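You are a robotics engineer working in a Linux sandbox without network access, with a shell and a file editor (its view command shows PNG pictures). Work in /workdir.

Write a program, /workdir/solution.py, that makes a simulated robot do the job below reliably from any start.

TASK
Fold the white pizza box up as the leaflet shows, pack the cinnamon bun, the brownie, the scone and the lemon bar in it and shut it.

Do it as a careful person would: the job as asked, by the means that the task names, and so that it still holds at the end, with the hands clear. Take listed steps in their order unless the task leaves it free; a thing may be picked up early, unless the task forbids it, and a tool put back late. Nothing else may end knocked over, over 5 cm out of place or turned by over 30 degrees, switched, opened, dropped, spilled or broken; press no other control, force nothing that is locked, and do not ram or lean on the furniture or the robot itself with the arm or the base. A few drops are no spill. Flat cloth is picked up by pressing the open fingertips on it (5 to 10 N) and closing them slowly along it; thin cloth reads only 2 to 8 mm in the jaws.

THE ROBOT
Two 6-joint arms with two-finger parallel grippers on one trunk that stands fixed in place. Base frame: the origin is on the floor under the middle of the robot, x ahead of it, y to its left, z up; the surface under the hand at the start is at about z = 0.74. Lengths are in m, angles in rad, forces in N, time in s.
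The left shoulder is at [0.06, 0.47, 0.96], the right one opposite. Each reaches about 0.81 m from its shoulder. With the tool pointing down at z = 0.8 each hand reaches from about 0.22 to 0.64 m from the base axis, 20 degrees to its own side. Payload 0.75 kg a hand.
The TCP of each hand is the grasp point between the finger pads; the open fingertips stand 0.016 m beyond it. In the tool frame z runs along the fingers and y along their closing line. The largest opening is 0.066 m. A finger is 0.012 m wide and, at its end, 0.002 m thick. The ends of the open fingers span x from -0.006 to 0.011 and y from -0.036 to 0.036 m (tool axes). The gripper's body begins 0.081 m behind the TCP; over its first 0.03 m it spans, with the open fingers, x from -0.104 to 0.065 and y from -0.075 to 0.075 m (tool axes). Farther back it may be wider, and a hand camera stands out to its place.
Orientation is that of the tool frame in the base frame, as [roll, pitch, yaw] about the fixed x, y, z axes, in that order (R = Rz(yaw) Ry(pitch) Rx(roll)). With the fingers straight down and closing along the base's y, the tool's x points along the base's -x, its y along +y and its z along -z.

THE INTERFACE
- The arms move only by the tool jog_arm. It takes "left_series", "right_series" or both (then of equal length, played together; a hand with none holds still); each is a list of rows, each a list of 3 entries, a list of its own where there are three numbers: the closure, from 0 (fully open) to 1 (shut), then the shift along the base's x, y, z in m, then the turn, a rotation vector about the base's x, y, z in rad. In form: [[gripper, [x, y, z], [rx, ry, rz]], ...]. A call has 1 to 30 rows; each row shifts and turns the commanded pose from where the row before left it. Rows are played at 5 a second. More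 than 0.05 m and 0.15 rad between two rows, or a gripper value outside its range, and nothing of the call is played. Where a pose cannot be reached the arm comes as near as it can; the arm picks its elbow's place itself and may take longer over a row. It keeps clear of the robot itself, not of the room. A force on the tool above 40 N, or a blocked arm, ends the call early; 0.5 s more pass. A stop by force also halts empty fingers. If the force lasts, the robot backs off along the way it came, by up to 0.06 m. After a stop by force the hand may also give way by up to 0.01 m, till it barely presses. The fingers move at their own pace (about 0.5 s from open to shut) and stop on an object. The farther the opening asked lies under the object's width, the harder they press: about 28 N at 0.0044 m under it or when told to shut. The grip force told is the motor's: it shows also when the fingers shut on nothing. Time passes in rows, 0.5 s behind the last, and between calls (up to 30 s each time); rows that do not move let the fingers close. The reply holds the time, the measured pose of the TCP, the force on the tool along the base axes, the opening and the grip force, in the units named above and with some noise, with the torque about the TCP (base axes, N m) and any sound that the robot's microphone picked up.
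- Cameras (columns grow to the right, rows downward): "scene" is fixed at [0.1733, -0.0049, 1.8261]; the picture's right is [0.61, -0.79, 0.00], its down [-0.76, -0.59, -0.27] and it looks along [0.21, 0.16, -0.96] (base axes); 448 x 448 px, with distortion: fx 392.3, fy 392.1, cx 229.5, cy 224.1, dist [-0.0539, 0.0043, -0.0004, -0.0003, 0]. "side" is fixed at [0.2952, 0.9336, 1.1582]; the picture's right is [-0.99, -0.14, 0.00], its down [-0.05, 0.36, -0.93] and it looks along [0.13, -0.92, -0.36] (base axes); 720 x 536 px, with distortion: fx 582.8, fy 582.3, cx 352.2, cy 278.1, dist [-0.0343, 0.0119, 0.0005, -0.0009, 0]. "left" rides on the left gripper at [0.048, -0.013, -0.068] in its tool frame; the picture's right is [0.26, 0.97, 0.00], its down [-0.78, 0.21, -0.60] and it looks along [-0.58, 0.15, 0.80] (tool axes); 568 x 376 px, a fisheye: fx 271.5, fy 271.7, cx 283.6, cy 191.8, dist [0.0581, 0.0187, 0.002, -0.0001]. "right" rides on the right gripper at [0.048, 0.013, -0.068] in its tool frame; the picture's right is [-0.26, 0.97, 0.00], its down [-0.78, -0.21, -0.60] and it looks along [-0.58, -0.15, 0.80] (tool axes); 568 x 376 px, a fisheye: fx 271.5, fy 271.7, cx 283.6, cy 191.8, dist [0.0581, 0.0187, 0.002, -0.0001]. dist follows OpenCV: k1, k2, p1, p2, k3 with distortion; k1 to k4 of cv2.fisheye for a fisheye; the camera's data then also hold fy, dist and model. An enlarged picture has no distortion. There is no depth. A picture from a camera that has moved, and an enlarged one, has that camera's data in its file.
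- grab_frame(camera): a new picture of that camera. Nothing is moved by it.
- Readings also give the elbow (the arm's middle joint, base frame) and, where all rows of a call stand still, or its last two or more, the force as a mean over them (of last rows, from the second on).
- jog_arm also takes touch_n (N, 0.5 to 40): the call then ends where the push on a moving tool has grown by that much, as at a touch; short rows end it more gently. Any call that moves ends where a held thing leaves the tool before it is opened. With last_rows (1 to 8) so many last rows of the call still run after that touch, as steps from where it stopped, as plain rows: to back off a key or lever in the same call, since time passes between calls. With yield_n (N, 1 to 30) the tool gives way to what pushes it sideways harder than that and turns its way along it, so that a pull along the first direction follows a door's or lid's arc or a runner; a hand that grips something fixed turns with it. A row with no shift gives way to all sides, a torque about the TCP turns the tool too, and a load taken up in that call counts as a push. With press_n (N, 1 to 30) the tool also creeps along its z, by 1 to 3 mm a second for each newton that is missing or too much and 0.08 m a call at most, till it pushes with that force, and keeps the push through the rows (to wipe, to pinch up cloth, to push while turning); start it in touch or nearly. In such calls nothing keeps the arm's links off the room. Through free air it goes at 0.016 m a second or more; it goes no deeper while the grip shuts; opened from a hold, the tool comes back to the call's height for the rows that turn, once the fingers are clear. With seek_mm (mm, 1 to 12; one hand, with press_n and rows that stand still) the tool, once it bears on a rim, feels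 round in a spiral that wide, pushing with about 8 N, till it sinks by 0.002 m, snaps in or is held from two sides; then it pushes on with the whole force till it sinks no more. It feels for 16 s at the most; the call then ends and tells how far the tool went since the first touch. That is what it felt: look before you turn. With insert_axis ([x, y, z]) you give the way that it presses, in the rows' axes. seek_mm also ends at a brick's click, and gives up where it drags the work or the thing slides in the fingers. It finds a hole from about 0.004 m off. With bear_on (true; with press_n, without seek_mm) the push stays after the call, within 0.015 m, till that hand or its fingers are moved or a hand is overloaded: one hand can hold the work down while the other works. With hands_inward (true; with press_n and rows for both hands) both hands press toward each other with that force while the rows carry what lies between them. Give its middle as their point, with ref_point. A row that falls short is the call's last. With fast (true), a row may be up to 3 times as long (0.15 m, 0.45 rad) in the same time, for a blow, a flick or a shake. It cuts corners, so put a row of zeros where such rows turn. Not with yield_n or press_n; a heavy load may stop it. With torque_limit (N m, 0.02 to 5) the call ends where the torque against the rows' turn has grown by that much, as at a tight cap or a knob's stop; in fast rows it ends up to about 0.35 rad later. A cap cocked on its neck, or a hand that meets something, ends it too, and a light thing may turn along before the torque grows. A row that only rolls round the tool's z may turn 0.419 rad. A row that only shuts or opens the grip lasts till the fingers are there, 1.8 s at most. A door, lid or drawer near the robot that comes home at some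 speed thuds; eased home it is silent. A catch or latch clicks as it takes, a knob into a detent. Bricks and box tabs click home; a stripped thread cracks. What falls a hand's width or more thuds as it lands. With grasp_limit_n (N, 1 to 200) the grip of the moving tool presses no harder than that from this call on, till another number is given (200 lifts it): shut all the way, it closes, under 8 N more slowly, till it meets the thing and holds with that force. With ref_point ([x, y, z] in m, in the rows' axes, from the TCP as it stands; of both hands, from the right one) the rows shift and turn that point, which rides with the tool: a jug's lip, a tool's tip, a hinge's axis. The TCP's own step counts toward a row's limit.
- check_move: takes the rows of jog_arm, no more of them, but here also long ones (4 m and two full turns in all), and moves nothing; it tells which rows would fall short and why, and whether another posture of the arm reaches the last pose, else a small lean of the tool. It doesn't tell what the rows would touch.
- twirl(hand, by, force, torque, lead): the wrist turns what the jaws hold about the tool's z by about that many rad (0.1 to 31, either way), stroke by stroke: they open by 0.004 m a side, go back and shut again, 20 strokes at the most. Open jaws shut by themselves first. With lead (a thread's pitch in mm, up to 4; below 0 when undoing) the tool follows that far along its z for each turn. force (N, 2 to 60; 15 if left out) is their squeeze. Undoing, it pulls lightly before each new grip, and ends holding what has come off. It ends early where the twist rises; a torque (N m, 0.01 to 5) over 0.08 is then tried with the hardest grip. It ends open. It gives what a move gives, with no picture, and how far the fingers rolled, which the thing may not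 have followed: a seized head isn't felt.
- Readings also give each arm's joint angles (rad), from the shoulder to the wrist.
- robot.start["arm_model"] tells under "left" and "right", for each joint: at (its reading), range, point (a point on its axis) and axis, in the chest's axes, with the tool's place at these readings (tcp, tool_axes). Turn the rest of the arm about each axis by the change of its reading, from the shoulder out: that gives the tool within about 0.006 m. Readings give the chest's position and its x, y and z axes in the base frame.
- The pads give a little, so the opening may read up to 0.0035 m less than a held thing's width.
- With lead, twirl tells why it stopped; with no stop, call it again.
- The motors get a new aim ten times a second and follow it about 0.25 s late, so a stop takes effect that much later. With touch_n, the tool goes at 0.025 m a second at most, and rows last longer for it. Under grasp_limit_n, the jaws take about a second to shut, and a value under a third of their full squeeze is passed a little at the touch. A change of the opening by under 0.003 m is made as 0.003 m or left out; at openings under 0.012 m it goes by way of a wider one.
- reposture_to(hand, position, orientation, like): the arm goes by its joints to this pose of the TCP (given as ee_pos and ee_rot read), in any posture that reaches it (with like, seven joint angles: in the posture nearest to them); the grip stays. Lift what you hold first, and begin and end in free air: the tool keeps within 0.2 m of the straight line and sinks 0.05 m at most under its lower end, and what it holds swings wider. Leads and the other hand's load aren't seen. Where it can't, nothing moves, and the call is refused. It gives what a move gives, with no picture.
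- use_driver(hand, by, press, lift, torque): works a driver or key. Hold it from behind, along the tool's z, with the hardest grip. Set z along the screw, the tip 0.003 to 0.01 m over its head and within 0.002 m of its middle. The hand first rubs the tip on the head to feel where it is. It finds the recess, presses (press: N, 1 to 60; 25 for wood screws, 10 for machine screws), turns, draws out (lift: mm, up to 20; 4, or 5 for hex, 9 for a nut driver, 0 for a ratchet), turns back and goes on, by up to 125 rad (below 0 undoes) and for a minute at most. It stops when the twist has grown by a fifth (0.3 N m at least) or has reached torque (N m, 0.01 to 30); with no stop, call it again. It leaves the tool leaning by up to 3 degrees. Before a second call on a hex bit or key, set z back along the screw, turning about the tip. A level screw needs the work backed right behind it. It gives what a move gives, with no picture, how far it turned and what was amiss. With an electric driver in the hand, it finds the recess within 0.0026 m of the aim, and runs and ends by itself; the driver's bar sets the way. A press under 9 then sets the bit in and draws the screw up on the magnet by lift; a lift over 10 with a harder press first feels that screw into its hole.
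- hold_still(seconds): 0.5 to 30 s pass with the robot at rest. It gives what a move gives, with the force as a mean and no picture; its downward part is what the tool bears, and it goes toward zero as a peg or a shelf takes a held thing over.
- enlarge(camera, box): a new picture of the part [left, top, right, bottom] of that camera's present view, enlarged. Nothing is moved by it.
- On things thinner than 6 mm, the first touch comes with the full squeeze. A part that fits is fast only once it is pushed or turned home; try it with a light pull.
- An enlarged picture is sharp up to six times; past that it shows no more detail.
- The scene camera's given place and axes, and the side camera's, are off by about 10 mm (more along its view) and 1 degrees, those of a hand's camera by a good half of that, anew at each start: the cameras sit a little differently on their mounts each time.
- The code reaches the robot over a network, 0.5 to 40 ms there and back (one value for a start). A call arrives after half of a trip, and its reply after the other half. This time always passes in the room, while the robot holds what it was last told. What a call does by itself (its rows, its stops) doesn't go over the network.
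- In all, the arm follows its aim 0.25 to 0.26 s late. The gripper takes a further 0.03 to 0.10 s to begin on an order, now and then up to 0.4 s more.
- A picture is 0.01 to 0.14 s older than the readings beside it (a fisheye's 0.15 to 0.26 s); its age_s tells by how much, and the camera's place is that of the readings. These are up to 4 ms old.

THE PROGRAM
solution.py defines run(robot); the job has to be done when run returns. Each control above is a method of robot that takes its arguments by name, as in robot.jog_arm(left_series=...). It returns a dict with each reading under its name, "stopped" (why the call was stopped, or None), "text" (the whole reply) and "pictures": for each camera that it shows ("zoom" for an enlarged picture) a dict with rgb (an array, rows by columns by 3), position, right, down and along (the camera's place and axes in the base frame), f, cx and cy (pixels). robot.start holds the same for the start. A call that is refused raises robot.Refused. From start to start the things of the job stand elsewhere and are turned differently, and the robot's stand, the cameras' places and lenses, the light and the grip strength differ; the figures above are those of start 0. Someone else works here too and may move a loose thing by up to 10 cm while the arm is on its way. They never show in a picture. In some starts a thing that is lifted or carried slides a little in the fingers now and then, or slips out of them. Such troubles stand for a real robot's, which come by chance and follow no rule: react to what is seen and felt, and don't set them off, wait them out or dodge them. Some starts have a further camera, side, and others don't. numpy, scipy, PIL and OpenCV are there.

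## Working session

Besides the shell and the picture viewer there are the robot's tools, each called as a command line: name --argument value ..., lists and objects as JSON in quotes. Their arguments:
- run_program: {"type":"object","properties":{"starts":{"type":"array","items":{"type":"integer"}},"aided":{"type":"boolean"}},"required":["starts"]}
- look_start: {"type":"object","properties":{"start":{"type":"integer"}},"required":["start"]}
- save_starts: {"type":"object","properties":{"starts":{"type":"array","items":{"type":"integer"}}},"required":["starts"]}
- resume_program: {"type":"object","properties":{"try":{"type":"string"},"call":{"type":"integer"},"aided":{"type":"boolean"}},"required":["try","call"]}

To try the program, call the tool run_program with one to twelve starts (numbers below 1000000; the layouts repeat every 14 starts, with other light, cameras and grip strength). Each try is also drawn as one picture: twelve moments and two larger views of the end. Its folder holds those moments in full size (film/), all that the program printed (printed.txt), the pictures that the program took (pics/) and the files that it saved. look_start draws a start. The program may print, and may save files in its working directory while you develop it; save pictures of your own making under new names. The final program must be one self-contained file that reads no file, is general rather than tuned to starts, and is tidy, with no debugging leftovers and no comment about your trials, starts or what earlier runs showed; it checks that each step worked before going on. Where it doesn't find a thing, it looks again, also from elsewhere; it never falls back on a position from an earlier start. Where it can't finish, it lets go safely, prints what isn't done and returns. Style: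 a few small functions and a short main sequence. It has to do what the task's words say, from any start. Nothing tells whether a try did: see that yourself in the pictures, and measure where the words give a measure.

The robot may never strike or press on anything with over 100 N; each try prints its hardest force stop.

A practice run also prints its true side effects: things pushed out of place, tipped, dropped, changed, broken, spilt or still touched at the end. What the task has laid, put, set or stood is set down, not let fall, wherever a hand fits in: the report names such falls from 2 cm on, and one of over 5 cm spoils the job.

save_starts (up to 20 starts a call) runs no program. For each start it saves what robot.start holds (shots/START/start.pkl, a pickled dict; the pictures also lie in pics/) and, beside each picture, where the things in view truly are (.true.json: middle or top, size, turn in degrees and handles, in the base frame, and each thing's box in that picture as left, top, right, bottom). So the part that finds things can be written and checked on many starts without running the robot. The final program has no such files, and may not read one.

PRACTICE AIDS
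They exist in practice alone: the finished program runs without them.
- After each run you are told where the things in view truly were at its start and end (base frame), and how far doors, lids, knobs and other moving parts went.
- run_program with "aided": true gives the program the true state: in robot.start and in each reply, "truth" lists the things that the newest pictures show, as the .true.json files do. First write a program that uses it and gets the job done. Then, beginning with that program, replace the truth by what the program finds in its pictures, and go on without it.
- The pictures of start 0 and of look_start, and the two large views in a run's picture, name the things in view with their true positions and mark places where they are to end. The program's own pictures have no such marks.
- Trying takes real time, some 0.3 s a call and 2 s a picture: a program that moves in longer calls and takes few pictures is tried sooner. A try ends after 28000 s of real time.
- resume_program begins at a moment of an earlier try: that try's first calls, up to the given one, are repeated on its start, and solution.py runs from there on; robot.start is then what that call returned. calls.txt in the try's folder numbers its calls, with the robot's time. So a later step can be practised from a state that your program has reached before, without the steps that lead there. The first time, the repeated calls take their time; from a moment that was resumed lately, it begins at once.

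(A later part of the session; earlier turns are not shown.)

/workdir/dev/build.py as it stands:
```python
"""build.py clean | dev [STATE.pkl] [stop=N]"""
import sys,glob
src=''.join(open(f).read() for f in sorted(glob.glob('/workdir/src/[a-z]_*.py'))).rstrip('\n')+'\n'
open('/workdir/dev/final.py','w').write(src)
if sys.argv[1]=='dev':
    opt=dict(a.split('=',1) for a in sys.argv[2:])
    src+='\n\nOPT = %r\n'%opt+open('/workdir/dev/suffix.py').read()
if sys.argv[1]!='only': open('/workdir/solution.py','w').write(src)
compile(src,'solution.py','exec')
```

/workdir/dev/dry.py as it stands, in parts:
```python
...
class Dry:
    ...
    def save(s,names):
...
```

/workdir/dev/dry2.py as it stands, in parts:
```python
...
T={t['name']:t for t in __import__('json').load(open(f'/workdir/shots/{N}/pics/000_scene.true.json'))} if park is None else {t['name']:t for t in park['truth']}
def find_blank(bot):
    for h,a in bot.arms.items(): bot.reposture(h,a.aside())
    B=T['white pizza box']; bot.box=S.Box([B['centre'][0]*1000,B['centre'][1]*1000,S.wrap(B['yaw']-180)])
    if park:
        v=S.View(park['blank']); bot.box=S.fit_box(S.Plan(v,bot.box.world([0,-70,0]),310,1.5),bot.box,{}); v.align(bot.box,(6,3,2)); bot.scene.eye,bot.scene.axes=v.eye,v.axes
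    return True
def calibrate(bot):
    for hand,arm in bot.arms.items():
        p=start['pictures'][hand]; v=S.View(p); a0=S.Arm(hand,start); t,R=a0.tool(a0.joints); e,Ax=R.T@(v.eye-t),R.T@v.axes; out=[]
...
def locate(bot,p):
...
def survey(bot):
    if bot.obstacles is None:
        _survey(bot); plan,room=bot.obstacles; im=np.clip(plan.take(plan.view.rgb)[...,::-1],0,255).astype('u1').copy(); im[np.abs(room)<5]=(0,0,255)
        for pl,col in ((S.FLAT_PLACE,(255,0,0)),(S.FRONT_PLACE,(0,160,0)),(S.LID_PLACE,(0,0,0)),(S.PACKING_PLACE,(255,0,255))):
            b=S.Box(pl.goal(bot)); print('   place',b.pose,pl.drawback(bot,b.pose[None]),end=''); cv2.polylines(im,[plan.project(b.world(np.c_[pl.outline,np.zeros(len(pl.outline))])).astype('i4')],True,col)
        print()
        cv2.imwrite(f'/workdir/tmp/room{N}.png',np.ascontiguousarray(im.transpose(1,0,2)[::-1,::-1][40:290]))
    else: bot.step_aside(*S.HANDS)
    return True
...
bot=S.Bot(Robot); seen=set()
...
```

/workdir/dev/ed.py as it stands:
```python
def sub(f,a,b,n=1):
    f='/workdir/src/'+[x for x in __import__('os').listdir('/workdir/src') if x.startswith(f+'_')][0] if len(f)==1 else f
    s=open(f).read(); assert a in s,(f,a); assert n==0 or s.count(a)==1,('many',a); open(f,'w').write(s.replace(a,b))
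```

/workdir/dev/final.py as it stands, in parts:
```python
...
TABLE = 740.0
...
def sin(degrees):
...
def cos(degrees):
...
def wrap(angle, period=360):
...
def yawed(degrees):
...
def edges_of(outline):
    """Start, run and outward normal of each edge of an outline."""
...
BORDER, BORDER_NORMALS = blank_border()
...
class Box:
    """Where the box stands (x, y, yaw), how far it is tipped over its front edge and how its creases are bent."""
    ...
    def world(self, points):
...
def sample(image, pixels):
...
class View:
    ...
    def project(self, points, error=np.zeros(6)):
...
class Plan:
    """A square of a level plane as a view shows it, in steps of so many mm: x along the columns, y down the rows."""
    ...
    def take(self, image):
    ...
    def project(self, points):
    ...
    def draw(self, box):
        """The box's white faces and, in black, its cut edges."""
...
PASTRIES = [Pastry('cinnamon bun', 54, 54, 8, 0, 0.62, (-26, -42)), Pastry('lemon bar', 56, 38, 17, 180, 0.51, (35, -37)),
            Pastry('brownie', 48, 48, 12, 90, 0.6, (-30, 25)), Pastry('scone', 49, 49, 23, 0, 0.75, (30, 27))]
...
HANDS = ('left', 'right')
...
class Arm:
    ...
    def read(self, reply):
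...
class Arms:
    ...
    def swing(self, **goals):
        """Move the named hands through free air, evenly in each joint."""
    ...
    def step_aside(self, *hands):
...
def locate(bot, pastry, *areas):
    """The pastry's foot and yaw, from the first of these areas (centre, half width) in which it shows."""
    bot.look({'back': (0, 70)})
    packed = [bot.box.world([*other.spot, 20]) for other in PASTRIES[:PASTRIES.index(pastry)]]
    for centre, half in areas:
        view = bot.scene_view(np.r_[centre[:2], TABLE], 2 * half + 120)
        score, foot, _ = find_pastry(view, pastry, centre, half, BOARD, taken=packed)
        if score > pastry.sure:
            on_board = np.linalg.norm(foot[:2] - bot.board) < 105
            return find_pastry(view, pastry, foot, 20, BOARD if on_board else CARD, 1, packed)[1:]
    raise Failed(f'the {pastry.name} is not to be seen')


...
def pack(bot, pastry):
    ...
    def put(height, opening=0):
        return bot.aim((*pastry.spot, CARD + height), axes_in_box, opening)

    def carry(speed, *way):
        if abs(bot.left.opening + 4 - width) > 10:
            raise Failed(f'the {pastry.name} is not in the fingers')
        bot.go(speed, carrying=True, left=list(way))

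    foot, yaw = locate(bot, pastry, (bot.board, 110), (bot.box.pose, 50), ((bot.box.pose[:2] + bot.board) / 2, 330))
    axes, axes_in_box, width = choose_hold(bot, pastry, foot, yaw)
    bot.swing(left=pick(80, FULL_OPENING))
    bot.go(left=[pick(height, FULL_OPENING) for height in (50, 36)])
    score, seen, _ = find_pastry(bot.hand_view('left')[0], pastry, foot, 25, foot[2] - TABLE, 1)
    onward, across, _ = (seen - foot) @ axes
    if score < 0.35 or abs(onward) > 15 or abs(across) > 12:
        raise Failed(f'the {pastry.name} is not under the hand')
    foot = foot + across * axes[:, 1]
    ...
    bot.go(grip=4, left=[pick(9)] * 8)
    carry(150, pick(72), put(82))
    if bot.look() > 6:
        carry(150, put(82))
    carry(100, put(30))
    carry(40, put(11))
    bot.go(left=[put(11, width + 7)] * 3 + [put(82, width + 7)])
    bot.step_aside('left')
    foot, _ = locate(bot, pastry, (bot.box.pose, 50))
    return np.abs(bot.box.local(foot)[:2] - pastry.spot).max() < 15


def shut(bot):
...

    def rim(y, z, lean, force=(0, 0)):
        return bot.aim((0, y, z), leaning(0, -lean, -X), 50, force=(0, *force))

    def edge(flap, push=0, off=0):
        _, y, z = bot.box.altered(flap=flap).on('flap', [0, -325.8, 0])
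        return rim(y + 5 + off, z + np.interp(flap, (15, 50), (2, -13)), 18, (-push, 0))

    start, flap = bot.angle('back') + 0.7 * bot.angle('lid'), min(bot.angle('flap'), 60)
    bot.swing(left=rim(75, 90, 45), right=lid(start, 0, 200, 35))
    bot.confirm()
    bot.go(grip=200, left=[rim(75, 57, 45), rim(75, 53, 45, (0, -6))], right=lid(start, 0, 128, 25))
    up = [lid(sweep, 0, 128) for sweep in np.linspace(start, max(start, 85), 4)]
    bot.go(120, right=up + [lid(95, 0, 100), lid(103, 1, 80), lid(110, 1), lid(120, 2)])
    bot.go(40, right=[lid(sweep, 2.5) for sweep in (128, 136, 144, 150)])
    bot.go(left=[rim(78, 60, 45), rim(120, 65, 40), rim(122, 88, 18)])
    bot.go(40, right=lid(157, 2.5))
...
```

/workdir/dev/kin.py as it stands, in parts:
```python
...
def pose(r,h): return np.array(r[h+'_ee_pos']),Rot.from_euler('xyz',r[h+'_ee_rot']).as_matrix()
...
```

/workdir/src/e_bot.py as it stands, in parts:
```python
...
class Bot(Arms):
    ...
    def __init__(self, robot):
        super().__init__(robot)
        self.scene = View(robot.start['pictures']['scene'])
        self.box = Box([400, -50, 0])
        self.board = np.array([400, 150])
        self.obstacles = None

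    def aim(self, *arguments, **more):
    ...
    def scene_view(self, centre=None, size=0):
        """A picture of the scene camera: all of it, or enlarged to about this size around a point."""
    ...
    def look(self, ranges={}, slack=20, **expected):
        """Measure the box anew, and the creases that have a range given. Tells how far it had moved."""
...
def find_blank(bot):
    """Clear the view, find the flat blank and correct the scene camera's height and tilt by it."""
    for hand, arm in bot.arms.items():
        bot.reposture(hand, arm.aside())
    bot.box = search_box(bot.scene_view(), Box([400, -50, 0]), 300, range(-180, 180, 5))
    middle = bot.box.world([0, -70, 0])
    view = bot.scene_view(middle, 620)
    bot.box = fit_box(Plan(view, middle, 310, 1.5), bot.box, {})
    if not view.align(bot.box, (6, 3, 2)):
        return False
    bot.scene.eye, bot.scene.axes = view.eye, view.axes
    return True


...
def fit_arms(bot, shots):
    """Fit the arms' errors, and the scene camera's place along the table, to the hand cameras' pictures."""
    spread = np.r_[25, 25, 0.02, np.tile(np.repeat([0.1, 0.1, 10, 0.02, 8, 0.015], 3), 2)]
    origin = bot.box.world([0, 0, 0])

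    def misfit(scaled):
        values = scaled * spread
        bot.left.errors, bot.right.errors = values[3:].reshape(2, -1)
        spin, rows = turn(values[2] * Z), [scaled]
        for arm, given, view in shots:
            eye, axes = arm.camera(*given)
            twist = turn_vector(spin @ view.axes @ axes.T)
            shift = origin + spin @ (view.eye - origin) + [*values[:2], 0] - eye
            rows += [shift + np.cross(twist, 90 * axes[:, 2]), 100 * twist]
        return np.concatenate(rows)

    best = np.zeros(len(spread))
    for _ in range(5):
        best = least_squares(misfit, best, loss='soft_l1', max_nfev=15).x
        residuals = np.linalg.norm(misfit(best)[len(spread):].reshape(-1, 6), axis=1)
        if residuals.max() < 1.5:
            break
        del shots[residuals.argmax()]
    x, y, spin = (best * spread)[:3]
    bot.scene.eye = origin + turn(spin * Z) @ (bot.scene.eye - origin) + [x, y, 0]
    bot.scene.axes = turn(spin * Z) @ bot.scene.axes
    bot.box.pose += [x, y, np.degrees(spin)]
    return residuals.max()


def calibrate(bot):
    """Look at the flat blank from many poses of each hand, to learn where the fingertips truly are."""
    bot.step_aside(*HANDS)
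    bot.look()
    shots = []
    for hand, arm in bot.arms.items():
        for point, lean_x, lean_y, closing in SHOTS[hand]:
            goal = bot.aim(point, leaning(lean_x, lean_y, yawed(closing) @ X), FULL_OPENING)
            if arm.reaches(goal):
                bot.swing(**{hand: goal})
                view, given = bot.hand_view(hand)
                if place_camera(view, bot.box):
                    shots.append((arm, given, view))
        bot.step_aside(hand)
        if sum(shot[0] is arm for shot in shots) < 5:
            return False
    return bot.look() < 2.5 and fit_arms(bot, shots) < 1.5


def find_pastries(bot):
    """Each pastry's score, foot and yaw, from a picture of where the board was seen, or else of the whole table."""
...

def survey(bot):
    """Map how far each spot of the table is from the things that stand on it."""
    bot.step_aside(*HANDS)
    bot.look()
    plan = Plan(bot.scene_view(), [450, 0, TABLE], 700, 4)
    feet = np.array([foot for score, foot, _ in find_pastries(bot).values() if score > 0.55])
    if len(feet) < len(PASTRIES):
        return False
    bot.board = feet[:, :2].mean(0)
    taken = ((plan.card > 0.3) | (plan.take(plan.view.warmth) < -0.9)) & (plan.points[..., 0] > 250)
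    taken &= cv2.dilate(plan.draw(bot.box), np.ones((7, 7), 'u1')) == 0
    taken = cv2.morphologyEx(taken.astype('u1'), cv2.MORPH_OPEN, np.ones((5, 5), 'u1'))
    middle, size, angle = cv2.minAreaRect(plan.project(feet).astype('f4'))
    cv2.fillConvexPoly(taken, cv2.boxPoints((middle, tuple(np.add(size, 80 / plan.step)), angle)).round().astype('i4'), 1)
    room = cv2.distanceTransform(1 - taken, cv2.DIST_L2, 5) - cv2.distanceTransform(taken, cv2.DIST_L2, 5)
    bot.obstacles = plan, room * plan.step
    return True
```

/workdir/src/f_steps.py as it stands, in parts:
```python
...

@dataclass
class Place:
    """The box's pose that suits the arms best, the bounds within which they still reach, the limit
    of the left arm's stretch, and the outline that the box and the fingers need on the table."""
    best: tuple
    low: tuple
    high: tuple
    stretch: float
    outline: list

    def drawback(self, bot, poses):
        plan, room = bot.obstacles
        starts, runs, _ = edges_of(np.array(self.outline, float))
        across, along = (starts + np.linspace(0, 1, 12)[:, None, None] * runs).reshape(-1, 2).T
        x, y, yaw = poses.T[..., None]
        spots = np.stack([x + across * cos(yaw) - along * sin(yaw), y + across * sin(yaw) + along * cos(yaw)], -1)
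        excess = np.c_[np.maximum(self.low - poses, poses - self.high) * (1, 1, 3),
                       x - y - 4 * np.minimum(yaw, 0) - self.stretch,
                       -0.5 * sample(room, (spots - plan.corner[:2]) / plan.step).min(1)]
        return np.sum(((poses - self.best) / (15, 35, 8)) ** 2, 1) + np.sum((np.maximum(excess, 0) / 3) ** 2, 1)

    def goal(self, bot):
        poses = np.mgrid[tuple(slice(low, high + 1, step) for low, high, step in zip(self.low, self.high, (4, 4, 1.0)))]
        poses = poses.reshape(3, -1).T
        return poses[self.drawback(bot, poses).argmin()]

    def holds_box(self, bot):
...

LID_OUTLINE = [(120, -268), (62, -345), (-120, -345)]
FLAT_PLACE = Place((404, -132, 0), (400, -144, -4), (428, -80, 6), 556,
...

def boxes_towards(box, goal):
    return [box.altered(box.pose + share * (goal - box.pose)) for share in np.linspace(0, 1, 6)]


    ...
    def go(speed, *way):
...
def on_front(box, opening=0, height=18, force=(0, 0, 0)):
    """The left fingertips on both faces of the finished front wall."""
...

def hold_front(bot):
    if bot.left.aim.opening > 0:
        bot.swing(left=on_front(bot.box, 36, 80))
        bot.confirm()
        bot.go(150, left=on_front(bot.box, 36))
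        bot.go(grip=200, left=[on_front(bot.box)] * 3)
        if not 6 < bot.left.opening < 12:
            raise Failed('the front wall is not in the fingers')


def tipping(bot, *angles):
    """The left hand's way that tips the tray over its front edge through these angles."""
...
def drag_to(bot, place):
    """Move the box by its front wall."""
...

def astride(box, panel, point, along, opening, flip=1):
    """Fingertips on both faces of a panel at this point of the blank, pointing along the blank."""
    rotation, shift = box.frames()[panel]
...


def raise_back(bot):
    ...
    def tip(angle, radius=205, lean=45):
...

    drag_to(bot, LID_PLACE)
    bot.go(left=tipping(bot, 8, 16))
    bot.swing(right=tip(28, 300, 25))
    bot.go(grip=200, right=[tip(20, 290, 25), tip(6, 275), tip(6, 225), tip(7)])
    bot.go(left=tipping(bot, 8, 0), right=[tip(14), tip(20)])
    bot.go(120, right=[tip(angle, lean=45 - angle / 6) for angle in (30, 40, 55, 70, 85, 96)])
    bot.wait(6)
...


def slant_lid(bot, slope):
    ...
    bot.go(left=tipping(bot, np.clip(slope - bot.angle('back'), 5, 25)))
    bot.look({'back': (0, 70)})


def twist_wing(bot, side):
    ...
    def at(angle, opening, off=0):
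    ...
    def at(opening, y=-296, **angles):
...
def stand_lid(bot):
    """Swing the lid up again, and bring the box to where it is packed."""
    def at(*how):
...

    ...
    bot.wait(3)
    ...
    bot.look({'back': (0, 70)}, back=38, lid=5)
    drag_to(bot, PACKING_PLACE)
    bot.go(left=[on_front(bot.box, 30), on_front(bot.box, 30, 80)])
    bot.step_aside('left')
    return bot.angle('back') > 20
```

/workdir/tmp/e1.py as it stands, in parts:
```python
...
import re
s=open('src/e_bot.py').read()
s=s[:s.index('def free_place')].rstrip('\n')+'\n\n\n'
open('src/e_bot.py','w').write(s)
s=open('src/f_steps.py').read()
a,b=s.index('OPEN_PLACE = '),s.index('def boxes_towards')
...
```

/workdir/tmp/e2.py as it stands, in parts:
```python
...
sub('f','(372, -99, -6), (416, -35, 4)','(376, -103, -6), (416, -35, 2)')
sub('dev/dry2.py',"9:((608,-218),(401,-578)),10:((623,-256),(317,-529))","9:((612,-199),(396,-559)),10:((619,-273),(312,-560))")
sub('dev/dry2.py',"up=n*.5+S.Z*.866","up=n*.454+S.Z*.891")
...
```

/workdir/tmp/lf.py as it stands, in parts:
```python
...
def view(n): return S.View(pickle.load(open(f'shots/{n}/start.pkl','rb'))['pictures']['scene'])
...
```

View /workdir/tmp/m.png

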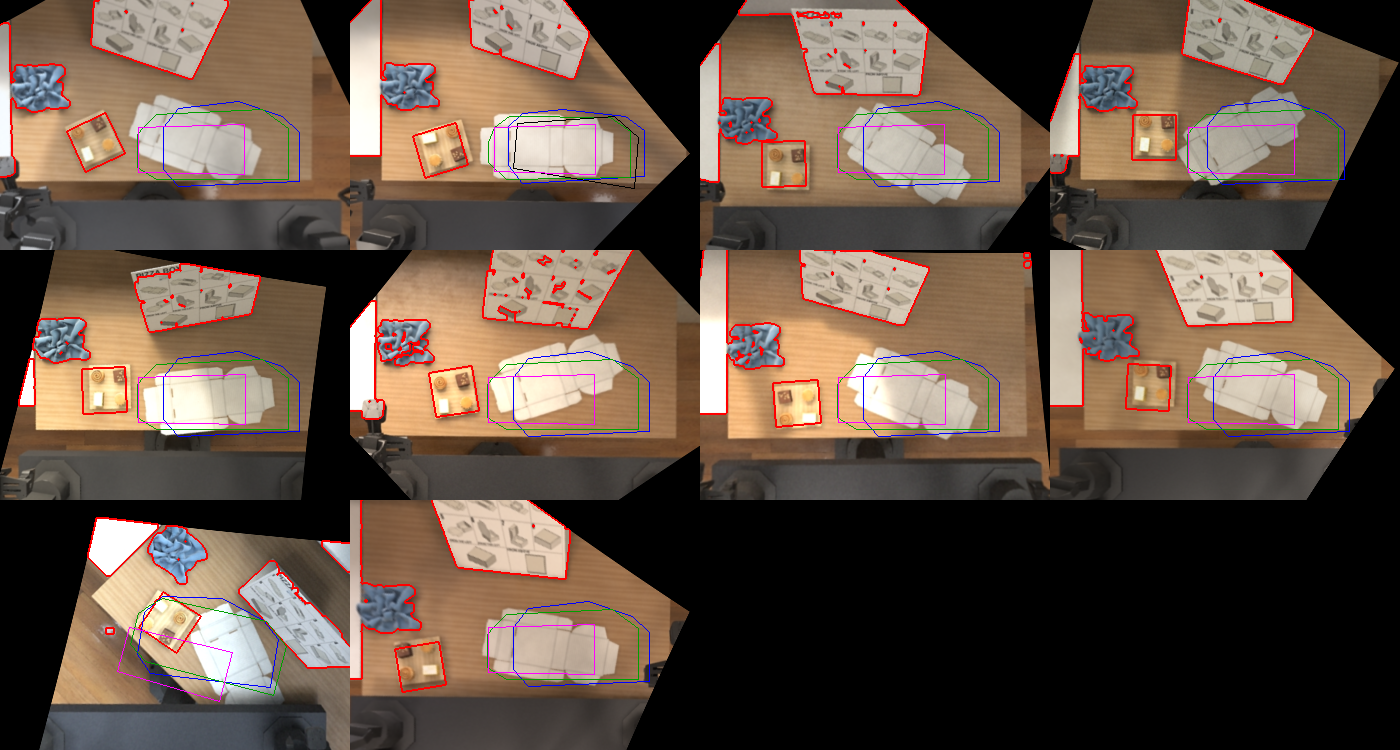

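```bash
cd /workdir && cat > tmp/e4.py <<'E'
import sys; sys.path.append('dev')
from ed import sub
s=open('src/e_bot.py').read()
s=s[:s.index('def survey')]+'''def distance_from(mask):
    """How far each pixel lies outside the mask; negative inside."""
    return cv2.distanceTransform(1 - mask, cv2.DIST_L2, 5) - cv2.distanceTransform(mask, cv2.DIST_L2, 5)


def survey(bot):
    """Map how far each spot is from the things on the table, and how far inside the part of it that they show to be there."""
    bot.step_aside(*HANDS)
    bot.look()
    plan = Plan(bot.scene_view(), [450, 0, TABLE], 700, 4)
    feet = np.array([foot for score, foot, _ in find_pastries(bot).values() if score > 0.55])
    if len(feet) < len(PASTRIES):
        return False
    bot.board = feet[:, :2].mean(0)
    middle, size, angle = cv2.minAreaRect(plan.project(feet).astype('f4'))
    board = cv2.boxPoints((middle, tuple(np.add(size, 85 / plan.step)), angle))
    taken = ((plan.card > 0.3) | (plan.take(plan.view.warmth) < -0.9)) & (plan.points[..., 0] > 250)
    taken &= cv2.dilate(plan.draw(bot.box), np.ones((7, 7), 'u1')) == 0
    taken = cv2.morphologyEx(taken.astype('u1'), cv2.MORPH_OPEN, np.ones((5, 5), 'u1'))
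    cv2.fillConvexPoly(taken, board.round().astype('i4'), 1)
    lain_on = np.r_[board, plan.project(bot.first_border), plan.project(np.array([[550, 0, TABLE]]))]
    table = cv2.fillConvexPoly(np.zeros_like(taken), cv2.convexHull(lain_on.round().astype('i4')), 1)
    bot.map = plan, distance_from(taken) * plan.step, -distance_from(table) * plan.step
    return True


'''
open('src/e_bot.py','w').write(s)
sub('e','        self.obstacles = None\n','        self.first_border = self.map = None\n')
sub('e','''    bot.scene.eye, bot.scene.axes = view.eye, view.axes
''','''    bot.scene.eye, bot.scene.axes, bot.first_border = view.eye, view.axes, bot.box.world(BORDER)
''')
sub('e','''    bot.box.pose += [x, y, np.degrees(spin)]
''','''    bot.box.pose += [x, y, np.degrees(spin)]
    bot.first_border += [x, y, 0]
''')
s=open('src/f_steps.py').read()
a,b=s.index('@dataclass\nclass Place'),s.index('    def goal(self')
s=s[:a]+'''@dataclass
class Place:
    """The box's pose that suits the arms best, the bounds within which they still reach, the limit of the left arm's
    stretch, a point of the box that needs the table under it, and the outline that box and hands need free."""
    best: tuple
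    low: tuple
    high: tuple
    stretch: float
    foot: tuple
    outline: list

    def drawback(self, bot, poses):
        def least(image, points):
            across, along = np.reshape(points, (-1, 2)).T
            spots = np.stack([x + across * cos(yaw) - along * sin(yaw), y + across * sin(yaw) + along * cos(yaw)], -1)
            return sample(image, (spots - plan.corner[:2]) / plan.step).min(1)

        plan, room, footing = bot.map
        x, y, yaw = poses.T[..., None]
        starts, runs, _ = edges_of(np.array(self.outline, float))
        excess = np.c_[np.maximum(self.low - poses, poses - self.high) * (1, 1, 3), x - y - 4 * np.minimum(yaw, 0) - self.stretch,
                       -least(room, starts + np.linspace(0, 1, 12)[:, None, None] * runs) / 2, -least(footing, self.foot) / 2]
        return np.sum(((poses - self.best) / (15, 35, 8)) ** 2, 1) + np.sum((np.maximum(excess, 0) / 3) ** 2, 1)

'''+s[b:]
a,b=s.index('LID_OUTLINE = '),s.index('def boxes_towards')
s=s[:a]+'''FLAT_LID = [(120, -268), (62, -345), (-120, -345)]
FLAT_PLACE = Place((404, -132, 0), (400, -144, -4), (428, -80, 6), 556, (0, 45),
                   [(-150, 140), (-78, 196), (78, 196), (130, 140), (148, -20), *FLAT_LID])
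OPEN_PLACE = replace(FLAT_PLACE, low=(372, -144, -8))
FRONT_PLACE = Place((400, -75, 0), (376, -103, -6), (416, -35, 2), 482, (0, 105),
                    [(-130, 150), (-60, 222), (20, 222), (78, 196), (125, 135), *FLAT_LID])
LID_PLACE = Place((397, -70, -5), (369, -102, -13), (409, -30, 0), 530, (0, 80),
                  [(-90, 110), (90, 110), (150, -275), (95, -450), (-70, -450)])
WING_PLACE = replace(LID_PLACE, best=(405, -70, -2), low=(393, -86, -8), high=(417, -30, 2),
                     outline=[(-90, 110), (90, 110), (150, -230), *FLAT_LID])
PACKING_PLACE = Place((390, 20, 0), (366, -36, -8), (410, 40, 6), 430, (-25, 40), [(-88, 100), (88, 100), (100, -300), (-100, -300)])
SHUTTING_PLACE = replace(PACKING_PLACE, low=(366, -100, -12), stretch=520, foot=(-25, 90))


'''+s[b:]
open('src/f_steps.py','w').write(s)
sub('f','''    hold_front(bot)
    bot.swing(right=at(0, 250, -110))
    bot.go(left=tipping(bot, 6, 12), right=at(0, 235, -20))
    bot.go(right=[at(0, 215, 8), at(0, 128, 8)])
''','''    drag_to(bot, LID_PLACE)
    bot.swing(right=at(0, 225, -110))
    bot.go(left=tipping(bot, 6, 12), right=at(0, 220, -20))
    bot.go(right=[at(0, 205, 8), at(0, 128, 8)])
''')
sub('f','''    drag_to(bot, PACKING_PLACE)
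    bot.go(left=[on_front(bot.box, 30), on_front(bot.box, 30, 80)])
    bot.step_aside('left')
    return bot.angle('back') > 20
''','''    return bot.angle('back') > 20
''')
sub('f','''"""Swing the lid up again, and bring the box to where it is packed."""''','''"""Swing the lid up again."""''')
sub('f','''def astride(''','''def leave_at(bot, place):
    """Bring the box to the place, if it is not there, and take the left hand off it."""
    if bot.left.aim.opening == 0 or not place.holds_box(bot):
        drag_to(bot, place)
        bot.go(left=[on_front(bot.box, 30), on_front(bot.box, 30, 80)])
        bot.step_aside('left')
        bot.look({'back': (0, 70)})


def astride(''')
sub('g','''    foot, yaw = locate(bot, pastry, (bot.board, 110)''','''    bot.look({'back': (0, 70)})
    leave_at(bot, PACKING_PLACE)
    foot, yaw = locate(bot, pastry, (bot.board, 110)''')
sub('g','''    bot.look({'back': (0, 70)})
    packed = ''','''    packed = ''')
sub('g','''    foot, _ = locate(bot, pastry, (bot.box.pose, 50))''','''    bot.look()
    foot, _ = locate(bot, pastry, (bot.box.pose, 50))''')
sub('g','''    start, flap = bot.angle('back')''','''    leave_at(bot, SHUTTING_PLACE)
    start, flap = bot.angle('back')''')
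sub('dev/dry2.py','bot.obstacles is None','bot.map is None')
sub('dev/dry2.py','plan,room=bot.obstacles;','plan,room,ft=bot.map;')
sub('dev/dry2.py','im[np.abs(room)<5]=(0,0,255)','im[np.abs(room)<5]=(0,0,255); im[np.abs(ft)<5]=(0,255,255)')
sub('dev/dry2.py','(S.PACKING_PLACE,(255,0,255))','(S.PACKING_PLACE,(255,0,255)),(S.SHUTTING_PLACE,(255,255,0))')
sub('dev/dry2.py','bot.scene.eye,bot.scene.axes=v.eye,v.axes\n',"""bot.scene.eye,bot.scene.axes=v.eye,v.axes
        tp=np.array([B['centre'][0]*1000,B['centre'][1]*1000,S.wrap(B['yaw']-180)]); o=bot.box.world([0,0,0]); R=S.yawed(tp[2]-bot.box.pose[2]); bot.scene.eye=np.r_[tp[:2],740]+R@(bot.scene.eye-o); bot.scene.axes=R@bot.scene.axes; bot.box=S.Box(tp)
    bot.first_border=bot.box.world(S.BORDER)
""")
E
python3 tmp/e4.py && python3 dev/build.py only && for n in 8 9 5 3; do echo == $n; python3 dev/dry2.py $n 2>&1 | tail -32 | grep -v "^   left\|^   right"; done; python3 -c "
from PIL import Image
ims=[Image.open(f'tmp/room{s}.png') for s in (8,9)]
W=Image.new('RGB',(1400,500))
for i,m in enumerate(ims): W.paste(m.resize((700,500),Image.LANCZOS),(700*i,0))
W.save('tmp/m.png')"
```

```text
== 8
   place [ 400. -140.   -4.] [6.4]   place [ 376. -103.    1.] [7.5]   place [393. -70. -12.] [0.9]   place [386.  16.   0.] [0.1]   place [386. -16.  -1.] [1.1]
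slide the blank into reach True [ 400. -140.   -4.] 10s 13:card/leaflet(-10)
fold the near side wall    True [ 400. -140.   -4.] 32s 2:rail/platform:980
fold the near back ear     True [ 384. -144.   -6.] 35s 8:rail/platform:1017
fold the far front ear     True [ 376. -103.    1.] 41s 6:l:f+/brown:1017
fold the near front ear    True [ 376. -103.    1.] 33s 7:rail/platform:1017
raise the front wall       True [ 376. -103.    1.] 36s 12:f-/fish:1064
roll the front wall over   True [ 376. -103.    1.] 41s 13:f-/fish:1078
raise the back wall        True [393. -70. -12.] 39s 14:r:d405/leaflet:1162
turn the flap in           True [393. -70. -12.] 23s 0:swr1212:f+/flap
   JUMP right [ 0.6  0.4  2.1 -0.8  0.3 -0.2] [ 0.6  0.4  2.2 -1.5  0.3  0.4]
   hold cinnamon bun lean 35 54
pack the cinnamon bun      True [386.  16.   0.] 30s 13:l:fish/brown:1327
   hold lemon bar lean 30 56
   hold brownie lean 15 48
   hold scone lean 15 49
total 751.6
== 9
   place [ 400. -132.   -4.] [1.6]   place [ 376. -103.    2.] [4.3]   place [397. -62.  -8.] [0.2]   place [378.   4.   3.] [1.]   place [382. -28.  -1.] [2.4]
slide the blank into reach True [ 400. -132.   -4.] 11s 4:card/leaflet(-10)
fold the near side wall    True [ 400. -132.   -4.] 32s 2:rail/platform:980
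fold the far front ear     True [ 376. -103.    2.] 41s 14:l:f+/brown:1017
fold the near front ear    True [ 376. -103.    2.] 33s 4:rail/platform:1017
raise the front wall       True [ 376. -103.    2.] 36s 12:f-/fish:1064
roll the front wall over   True [ 376. -103.    2.] 41s 13:f-/fish:1078
raise the back wall        True [397. -62.  -8.] 39s 13:r:d405/leaflet:1162
turn the flap in           True [397. -62.  -8.] 23s 0:swr1212:f+/flap
   JUMP right [ 0.6  0.4  2.1 -0.9  0.4  0. ] [ 0.7  0.4  2.2 -1.4  0.4  0.5]
   hold cinnamon bun lean 25 54
   hold lemon bar lean 25 56
   hold brownie lean 15 48
   hold scone lean 15 49
total 758.0
== 5
   place [ 404. -132.    0.] [0.]   place [400. -75.   0.] [0.]   place [397. -70.  -5.] [0.]   place [390.  20.   0.] [0.]   place [390.  20.   0.] [0.]
fold the near side wall    True [ 404. -132.    0.] 32s 8:rail/platform:980
raise the front wall       True [400. -75.   0.] 36s 12:f-/fish:1064
roll the front wall over   True [400. -75.   0.] 41s 13:f-/fish:1078
turn the flap in           True [400. -75.   0.] 24s 0:swr1212:f+/flap
   JUMP right [ 0.5  0.4  2.1 -0.8  0.3 -0.3] [ 0.6  0.4  2.2 -1.5  0.3  0.4]
   JUMP right [ 0.6  0.4  2.2 -1.5  0.3  0.4] [ 0.6  0.5  2.2 -2.   0.4  1. ]
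   hold cinnamon bun lean 25 54
pack the cinnamon bun      True [390.  20.   0.] 30s 7:l:f-/bun b:1327
   hold lemon bar lean 15 38
pack the lemon bar         True [390.  20.   0.] 21s 7:l:f+/bun b:1327
   hold brownie lean 15 48
   hold scone lean 15 49
pack the scone             True [390.  20.   0.] 19s 7:l:f+/bun b:1328
total 709.4
== 3
   place [ 404. -132.    0.] [0.]   place [400. -75.   0.] [0.]   place [397. -70.  -5.] [0.]   place [390.  20.   0.] [0.]   place [390.  20.   0.] [0.]
slide the blank into reach True [ 404. -132.    0.] 12s 10:card/bun b(-10)
fold the near side wall    True [ 404. -132.    0.] 32s 8:rail/platform:980
raise the front wall       True [400. -75.   0.] 36s 12:f-/fish:1064
roll the front wall over   True [400. -75.   0.] 41s 13:f-/fish:1078
turn the flap in           True [400. -75.   0.] 24s 0:swr1212:f+/flap
   JUMP right [ 0.5  0.4  2.1 -0.8  0.3 -0.3] [ 0.6  0.4  2.2 -1.5  0.3  0.4]
   JUMP right [ 0.6  0.4  2.2 -1.5  0.3  0.4] [ 0.6  0.5  2.2 -2.   0.4  1. ]
   hold cinnamon bun lean 25 54
pack the cinnamon bun      True [390.  20.   0.] 30s 7:l:f+/bun b:1327
   hold lemon bar lean 15 38
   hold brownie lean 15 48
   hold scone lean 15 49
total 709.0
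```

View /workdir/tmp/m.png

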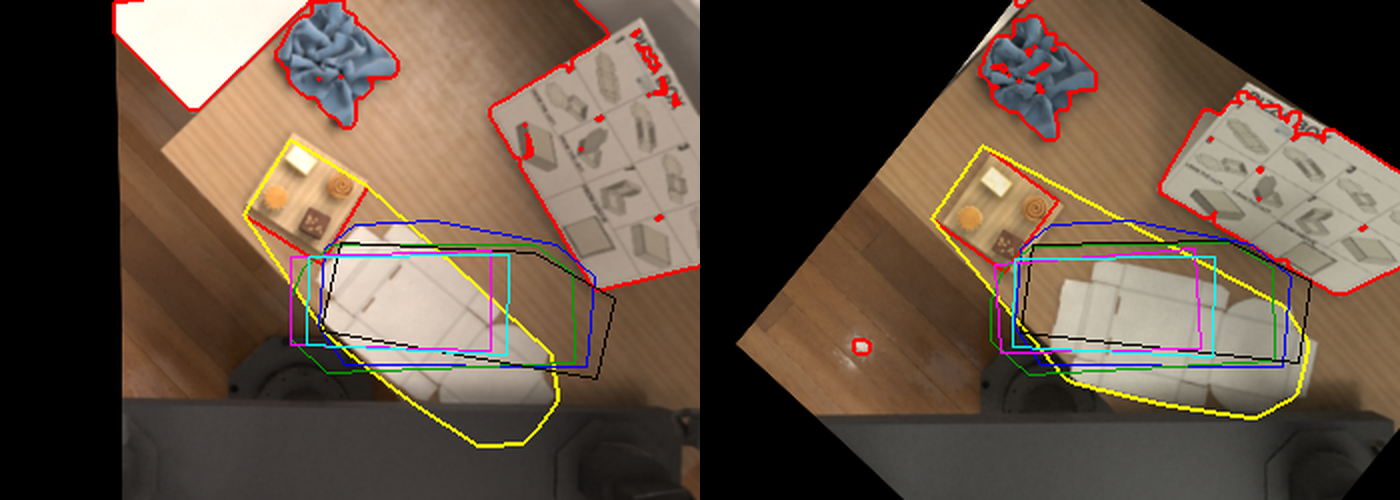

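```bash
cd /workdir && python3 dev/build.py dev
```

```text
(no output)
```

run_program --starts '[22,23,26]' --aided true

```text
start 22: the program ran to its end; ended at 109 s after 91 calls; force stops 0; side effects: none; picture: runs/066_start22/film.png
truly, at the start (base frame, m): white pizza box middle [0.35, -0.124, 0.741], turned 142.0 degrees; cinnamon bun middle [0.597, 0.025, 0.762], turned -32.0 degrees; white pizza box inside top [0.349, -0.125, 0.743], turned 142.0 degrees; brownie middle [0.522, 0.074, 0.761], turned -26.0 degrees; scone middle [0.57, 0.152, 0.763], turned -12.0 degrees; lemon bar middle [0.645, 0.104, 0.76], turned 53.0 degrees; white pizza box left side middle [0.43, -0.187, 0.741], turned to -0.0 degrees (shut 90.0, open 0.0); white pizza box left back ear middle [0.363, -0.271, 0.741], turned to 0.0 degrees (shut 90.0, open 0.0); white pizza box back wall middle [0.283, -0.208, 0.741], turned to -0.0 degrees (shut 90.0, open 0.0); white pizza box left front ear middle [0.497, -0.103, 0.741], turned to -0.0 degrees (shut 90.0, open 0.0); white pizza box front wall middle [0.417, -0.04, 0.741], turned to -0.0 degrees (shut 90.0, open 0.0); white pizza box left lid wing middle [0.29, -0.347, 0.741], turned to 0.0 degrees (shut 90.0, open 0.0); white pizza box wall top middle [0.435, -0.017, 0.741], turned to -0.0 degrees (shut 90.0, open 0.0); white pizza box lid middle [0.22, -0.288, 0.741], turned to 0.0 degrees (shut 90.0, open 0.0); white pizza box right side middle [0.27, -0.06, 0.741], turned to -0.0 degrees (shut 90.0, open 0.0); white pizza box inner wall middle [0.452, 0.005, 0.741], turned to 0.0 degrees (shut 90.0, open 0.0)
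truly, at the end (base frame, m): white pizza box middle [0.395, -0.119, 0.742], turned 146.0 degrees; cinnamon bun middle [0.597, 0.027, 0.762], turned -34.0 degrees; white pizza box inside top [0.394, -0.121, 0.743], turned 146.0 degrees; brownie middle [0.524, 0.078, 0.761], turned -27.0 degrees; scone middle [0.574, 0.155, 0.763], turned -13.0 degrees; lemon bar middle [0.648, 0.105, 0.76], turned 51.0 degrees; white pizza box lid flap middle [0.224, -0.374, 0.741], turned to 0.0 degrees (shut 90.0, open 0.0); white pizza box left lid wing middle [0.353, -0.347, 0.742], turned to 0.0 degrees (shut 90.0, open 0.0); white pizza box lid middle [0.278, -0.293, 0.741], turned to -0.0 degrees (shut 90.0, open 0.0); white pizza box right lid wing middle [0.2, -0.245, 0.742], turned to 0.0 degrees (shut 90.0, open 0.0); white pizza box left back ear middle [0.42, -0.265, 0.742], turned to 0.1 degrees (shut 90.0, open 0.0); white pizza box back wall middle [0.335, -0.209, 0.741], turned to -0.0 degrees (shut 90.0, open 0.0); white pizza box right back ear middle [0.251, -0.152, 0.742], turned to 0.0 degrees (shut 90.0, open 0.0); box leaflet middle [0.627, -0.459, 0.873], turned -148.0 degrees
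truly, parts that move: white pizza box left side turns from 90 (shut) to 0 (open) degrees: -0 at the start, -0 to -0 on the way, 0 at the end; white pizza box left back ear turns from 90 (shut) to 0 (open) degrees: 0 at the start, 0 to 0.1 on the way, 0.1 at the end; white pizza box back wall turns from 90 (shut) to 0 (open) degrees: -0 at the start, -0 to -0 on the way, -0 at the end; white pizza box left front ear turns from 90 (shut) to 0 (open) degrees: -0 at the start, -0 to -0 on the way, 0 at the end; white pizza box front wall turns from 90 (shut) to 0 (open) degrees: -0 at the start, -0 to 0.3 on the way, 0.3 at the end; white pizza box left lid wing turns from 90 (shut) to 0 (open) degrees: 0 at the start, 0 to 0 on the way, 0 at the end; white pizza box wall top turns from 90 (shut) to 0 (open) degrees: -0 at the start, -0 to 0.1 on the way, 0.1 at the end; white pizza box lid turns from 90 (shut) to 0 (open) degrees: 0 at the start, 0 to 0 on the way, -0 at the end
Could not calibrate the arms yet.
Could not calibrate the arms yet.
Could not calibrate the arms yet.
Not done: calibrate the arms; place the blank; fold the near side wall; fold the far side wall; fold the far back ear; fold the near back ear; fold the far front ear; fold the near front ear; raise the front wall; roll the front wall over; raise the back wall; turn the far wing in; turn the near wing in; turn the flap in; crease the far wing; crease the near wing; stand the lid up; pack the cinnamon bun; pack the lemon bar; pack the brownie; pack the scone; shut the lid

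start 23: the program ran to its end; ended at 1116 s after 610 calls; force stops 0; side effects: none; picture: runs/066_start23/film.png
truly, at the start (base frame, m): white pizza box middle [0.325, -0.183, 0.741], turned 167.0 degrees; cinnamon bun middle [0.576, 0.044, 0.762], turned -36.0 degrees; white pizza box inside top [0.325, -0.185, 0.743], turned 167.0 degrees; brownie middle [0.506, 0.098, 0.761], turned -30.0 degrees; scone middle [0.559, 0.173, 0.763], turned -16.0 degrees; lemon bar middle [0.631, 0.12, 0.76], turned 49.0 degrees; white pizza box front wall middle [0.35, -0.079, 0.741], turned to -0.0 degrees (shut 90.0, open 0.0); white pizza box wall top middle [0.356, -0.05, 0.741], turned to -0.0 degrees (shut 90.0, open 0.0); white pizza box right side middle [0.226, -0.16, 0.741], turned to -0.0 degrees (shut 90.0, open 0.0); white pizza box right front ear middle [0.25, -0.055, 0.741], turned to -0.0 degrees (shut 90.0, open 0.0); white pizza box left side middle [0.425, -0.206, 0.741], turned to -0.0 degrees (shut 90.0, open 0.0); white pizza box inner wall middle [0.363, -0.023, 0.741], turned to 0.0 degrees (shut 90.0, open 0.0); white pizza box left front ear middle [0.449, -0.101, 0.741], turned to -0.0 degrees (shut 90.0, open 0.0); white pizza box back wall middle [0.301, -0.288, 0.741], turned to -0.0 degrees (shut 90.0, open 0.0); white pizza box right back ear middle [0.202, -0.264, 0.741], turned to 0.0 degrees (shut 90.0, open 0.0); white pizza box left back ear middle [0.4, -0.31, 0.741], turned to 0.0 degrees (shut 90.0, open 0.0)
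truly, at the end (base frame, m): white pizza box middle [0.385, -0.028, 0.741], turned 177.0 degrees; cinnamon bun middle [0.36, -0.069, 0.755], turned -92.0 degrees; white pizza box inside top [0.385, -0.03, 0.743], turned 177.0 degrees; brownie middle [0.354, -0.004, 0.754], turned -93.0 degrees; scone middle [0.414, -0.004, 0.757], turned -81.0 degrees; lemon bar middle [0.417, -0.063, 0.753], turned 88.0 degrees; box leaflet middle [0.604, -0.433, 0.873], turned -123.0 degrees
truly, parts that move: white pizza box front wall turns from 90 (shut) to 0 (open) degrees: -0 at the start, -0 to 91.7 on the way, 89.5 at the end; white pizza box wall top turns from 90 (shut) to 0 (open) degrees: -0 at the start, -0.1 to 97.7 on the way, 83.7 at the end; white pizza box right side turns from 90 (shut) to 0 (open) degrees: -0 at the start, -0 to 156.7 on the way, 90.6 at the end; white pizza box right front ear turns from 90 (shut) to 0 (open) degrees: -0 at the start, -64.8 to 156.7 on the way, 89.6 at the end; white pizza box left side turns from 90 (shut) to 0 (open) degrees: -0 at the start, -0 to 147.9 on the way, 89.6 at the end; white pizza box inner wall turns from 90 (shut) to 0 (open) degrees: 0 at the start, 0 to 106.4 on the way, 96.7 at the end; white pizza box left front ear turns from 90 (shut) to 0 (open) degrees: -0 at the start, -32.3 to 158.4 on the way, 89.6 at the end; white pizza box back wall turns from 90 (shut) to 0 (open) degrees: -0 at the start, -2.1 to 90.5 on the way, 87.7 at the end
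The box is folded, packed and shut.

start 26: the program ran to its end; ended at 1025 s after 546 calls; force stops 0; side effects: none; picture: runs/066_start26/film.png
truly, at the start (base frame, m): white pizza box middle [0.332, -0.161, 0.741], turned 153.0 degrees; cinnamon bun middle [0.471, 0.129, 0.762], turned -150.0 degrees; white pizza box inside top [0.331, -0.163, 0.743], turned 153.0 degrees; brownie middle [0.549, 0.171, 0.761], turned -144.0 degrees; scone middle [0.596, 0.092, 0.763], turned -130.0 degrees; lemon bar middle [0.518, 0.049, 0.76], turned -65.0 degrees; white pizza box right side middle [0.241, -0.115, 0.741], turned to -0.0 degrees (shut 90.0, open 0.0); white pizza box right front ear middle [0.289, -0.019, 0.741], turned to -0.0 degrees (shut 90.0, open 0.0); white pizza box front wall middle [0.38, -0.065, 0.741], turned to -0.0 degrees (shut 90.0, open 0.0); white pizza box wall top middle [0.393, -0.04, 0.741], turned to -0.0 degrees (shut 90.0, open 0.0); white pizza box right back ear middle [0.192, -0.21, 0.741], turned to 0.0 degrees (shut 90.0, open 0.0); white pizza box inner wall middle [0.406, -0.014, 0.741], turned to 0.0 degrees (shut 90.0, open 0.0); white pizza box back wall middle [0.283, -0.257, 0.741], turned to -0.0 degrees (shut 90.0, open 0.0); white pizza box left side middle [0.423, -0.207, 0.741], turned to -0.0 degrees (shut 90.0, open 0.0); white pizza box left front ear middle [0.471, -0.112, 0.741], turned to -0.0 degrees (shut 90.0, open 0.0); bun board middle [0.533, 0.111, 0.745], turned 30.0 degrees
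truly, at the end (base frame, m): white pizza box middle [0.378, -0.022, 0.741], turned -178.0 degrees; cinnamon bun middle [0.354, -0.067, 0.755], turned 167.0 degrees; white pizza box inside top [0.378, -0.024, 0.743], turned -178.0 degrees; brownie middle [0.343, 0.001, 0.754], turned -177.0 degrees; scone middle [0.405, 0.008, 0.757], turned 179.0 degrees; lemon bar middle [0.413, -0.061, 0.753], turned -86.0 degrees
truly, parts that move: white pizza box right side turns from 90 (shut) to 0 (open) degrees: -0 at the start, -0 to 152.3 on the way, 89.6 at the end; white pizza box right front ear turns from 90 (shut) to 0 (open) degrees: -0 at the start, -50 to 155.5 on the way, 89.6 at the end; white pizza box front wall turns from 90 (shut) to 0 (open) degrees: -0 at the start, -0 to 90.7 on the way, 89.5 at the end; white pizza box wall top turns from 90 (shut) to 0 (open) degrees: -0 at the start, -0.1 to 97.4 on the way, 85.9 at the end; white pizza box right back ear turns from 90 (shut) to 0 (open) degrees: 0 at the start, -50 to 153.6 on the way, 89.6 at the end; white pizza box inner wall turns from 90 (shut) to 0 (open) degrees: 0 at the start, 0 to 109.7 on the way, 94.6 at the end; white pizza box back wall turns from 90 (shut) to 0 (open) degrees: -0 at the start, -1.9 to 90.5 on the way, 87.7 at the end; white pizza box left side turns from 90 (shut) to 0 (open) degrees: -0 at the start, -0 to 158 on the way, 89.3 at the end
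The box is folded, packed and shut.
```

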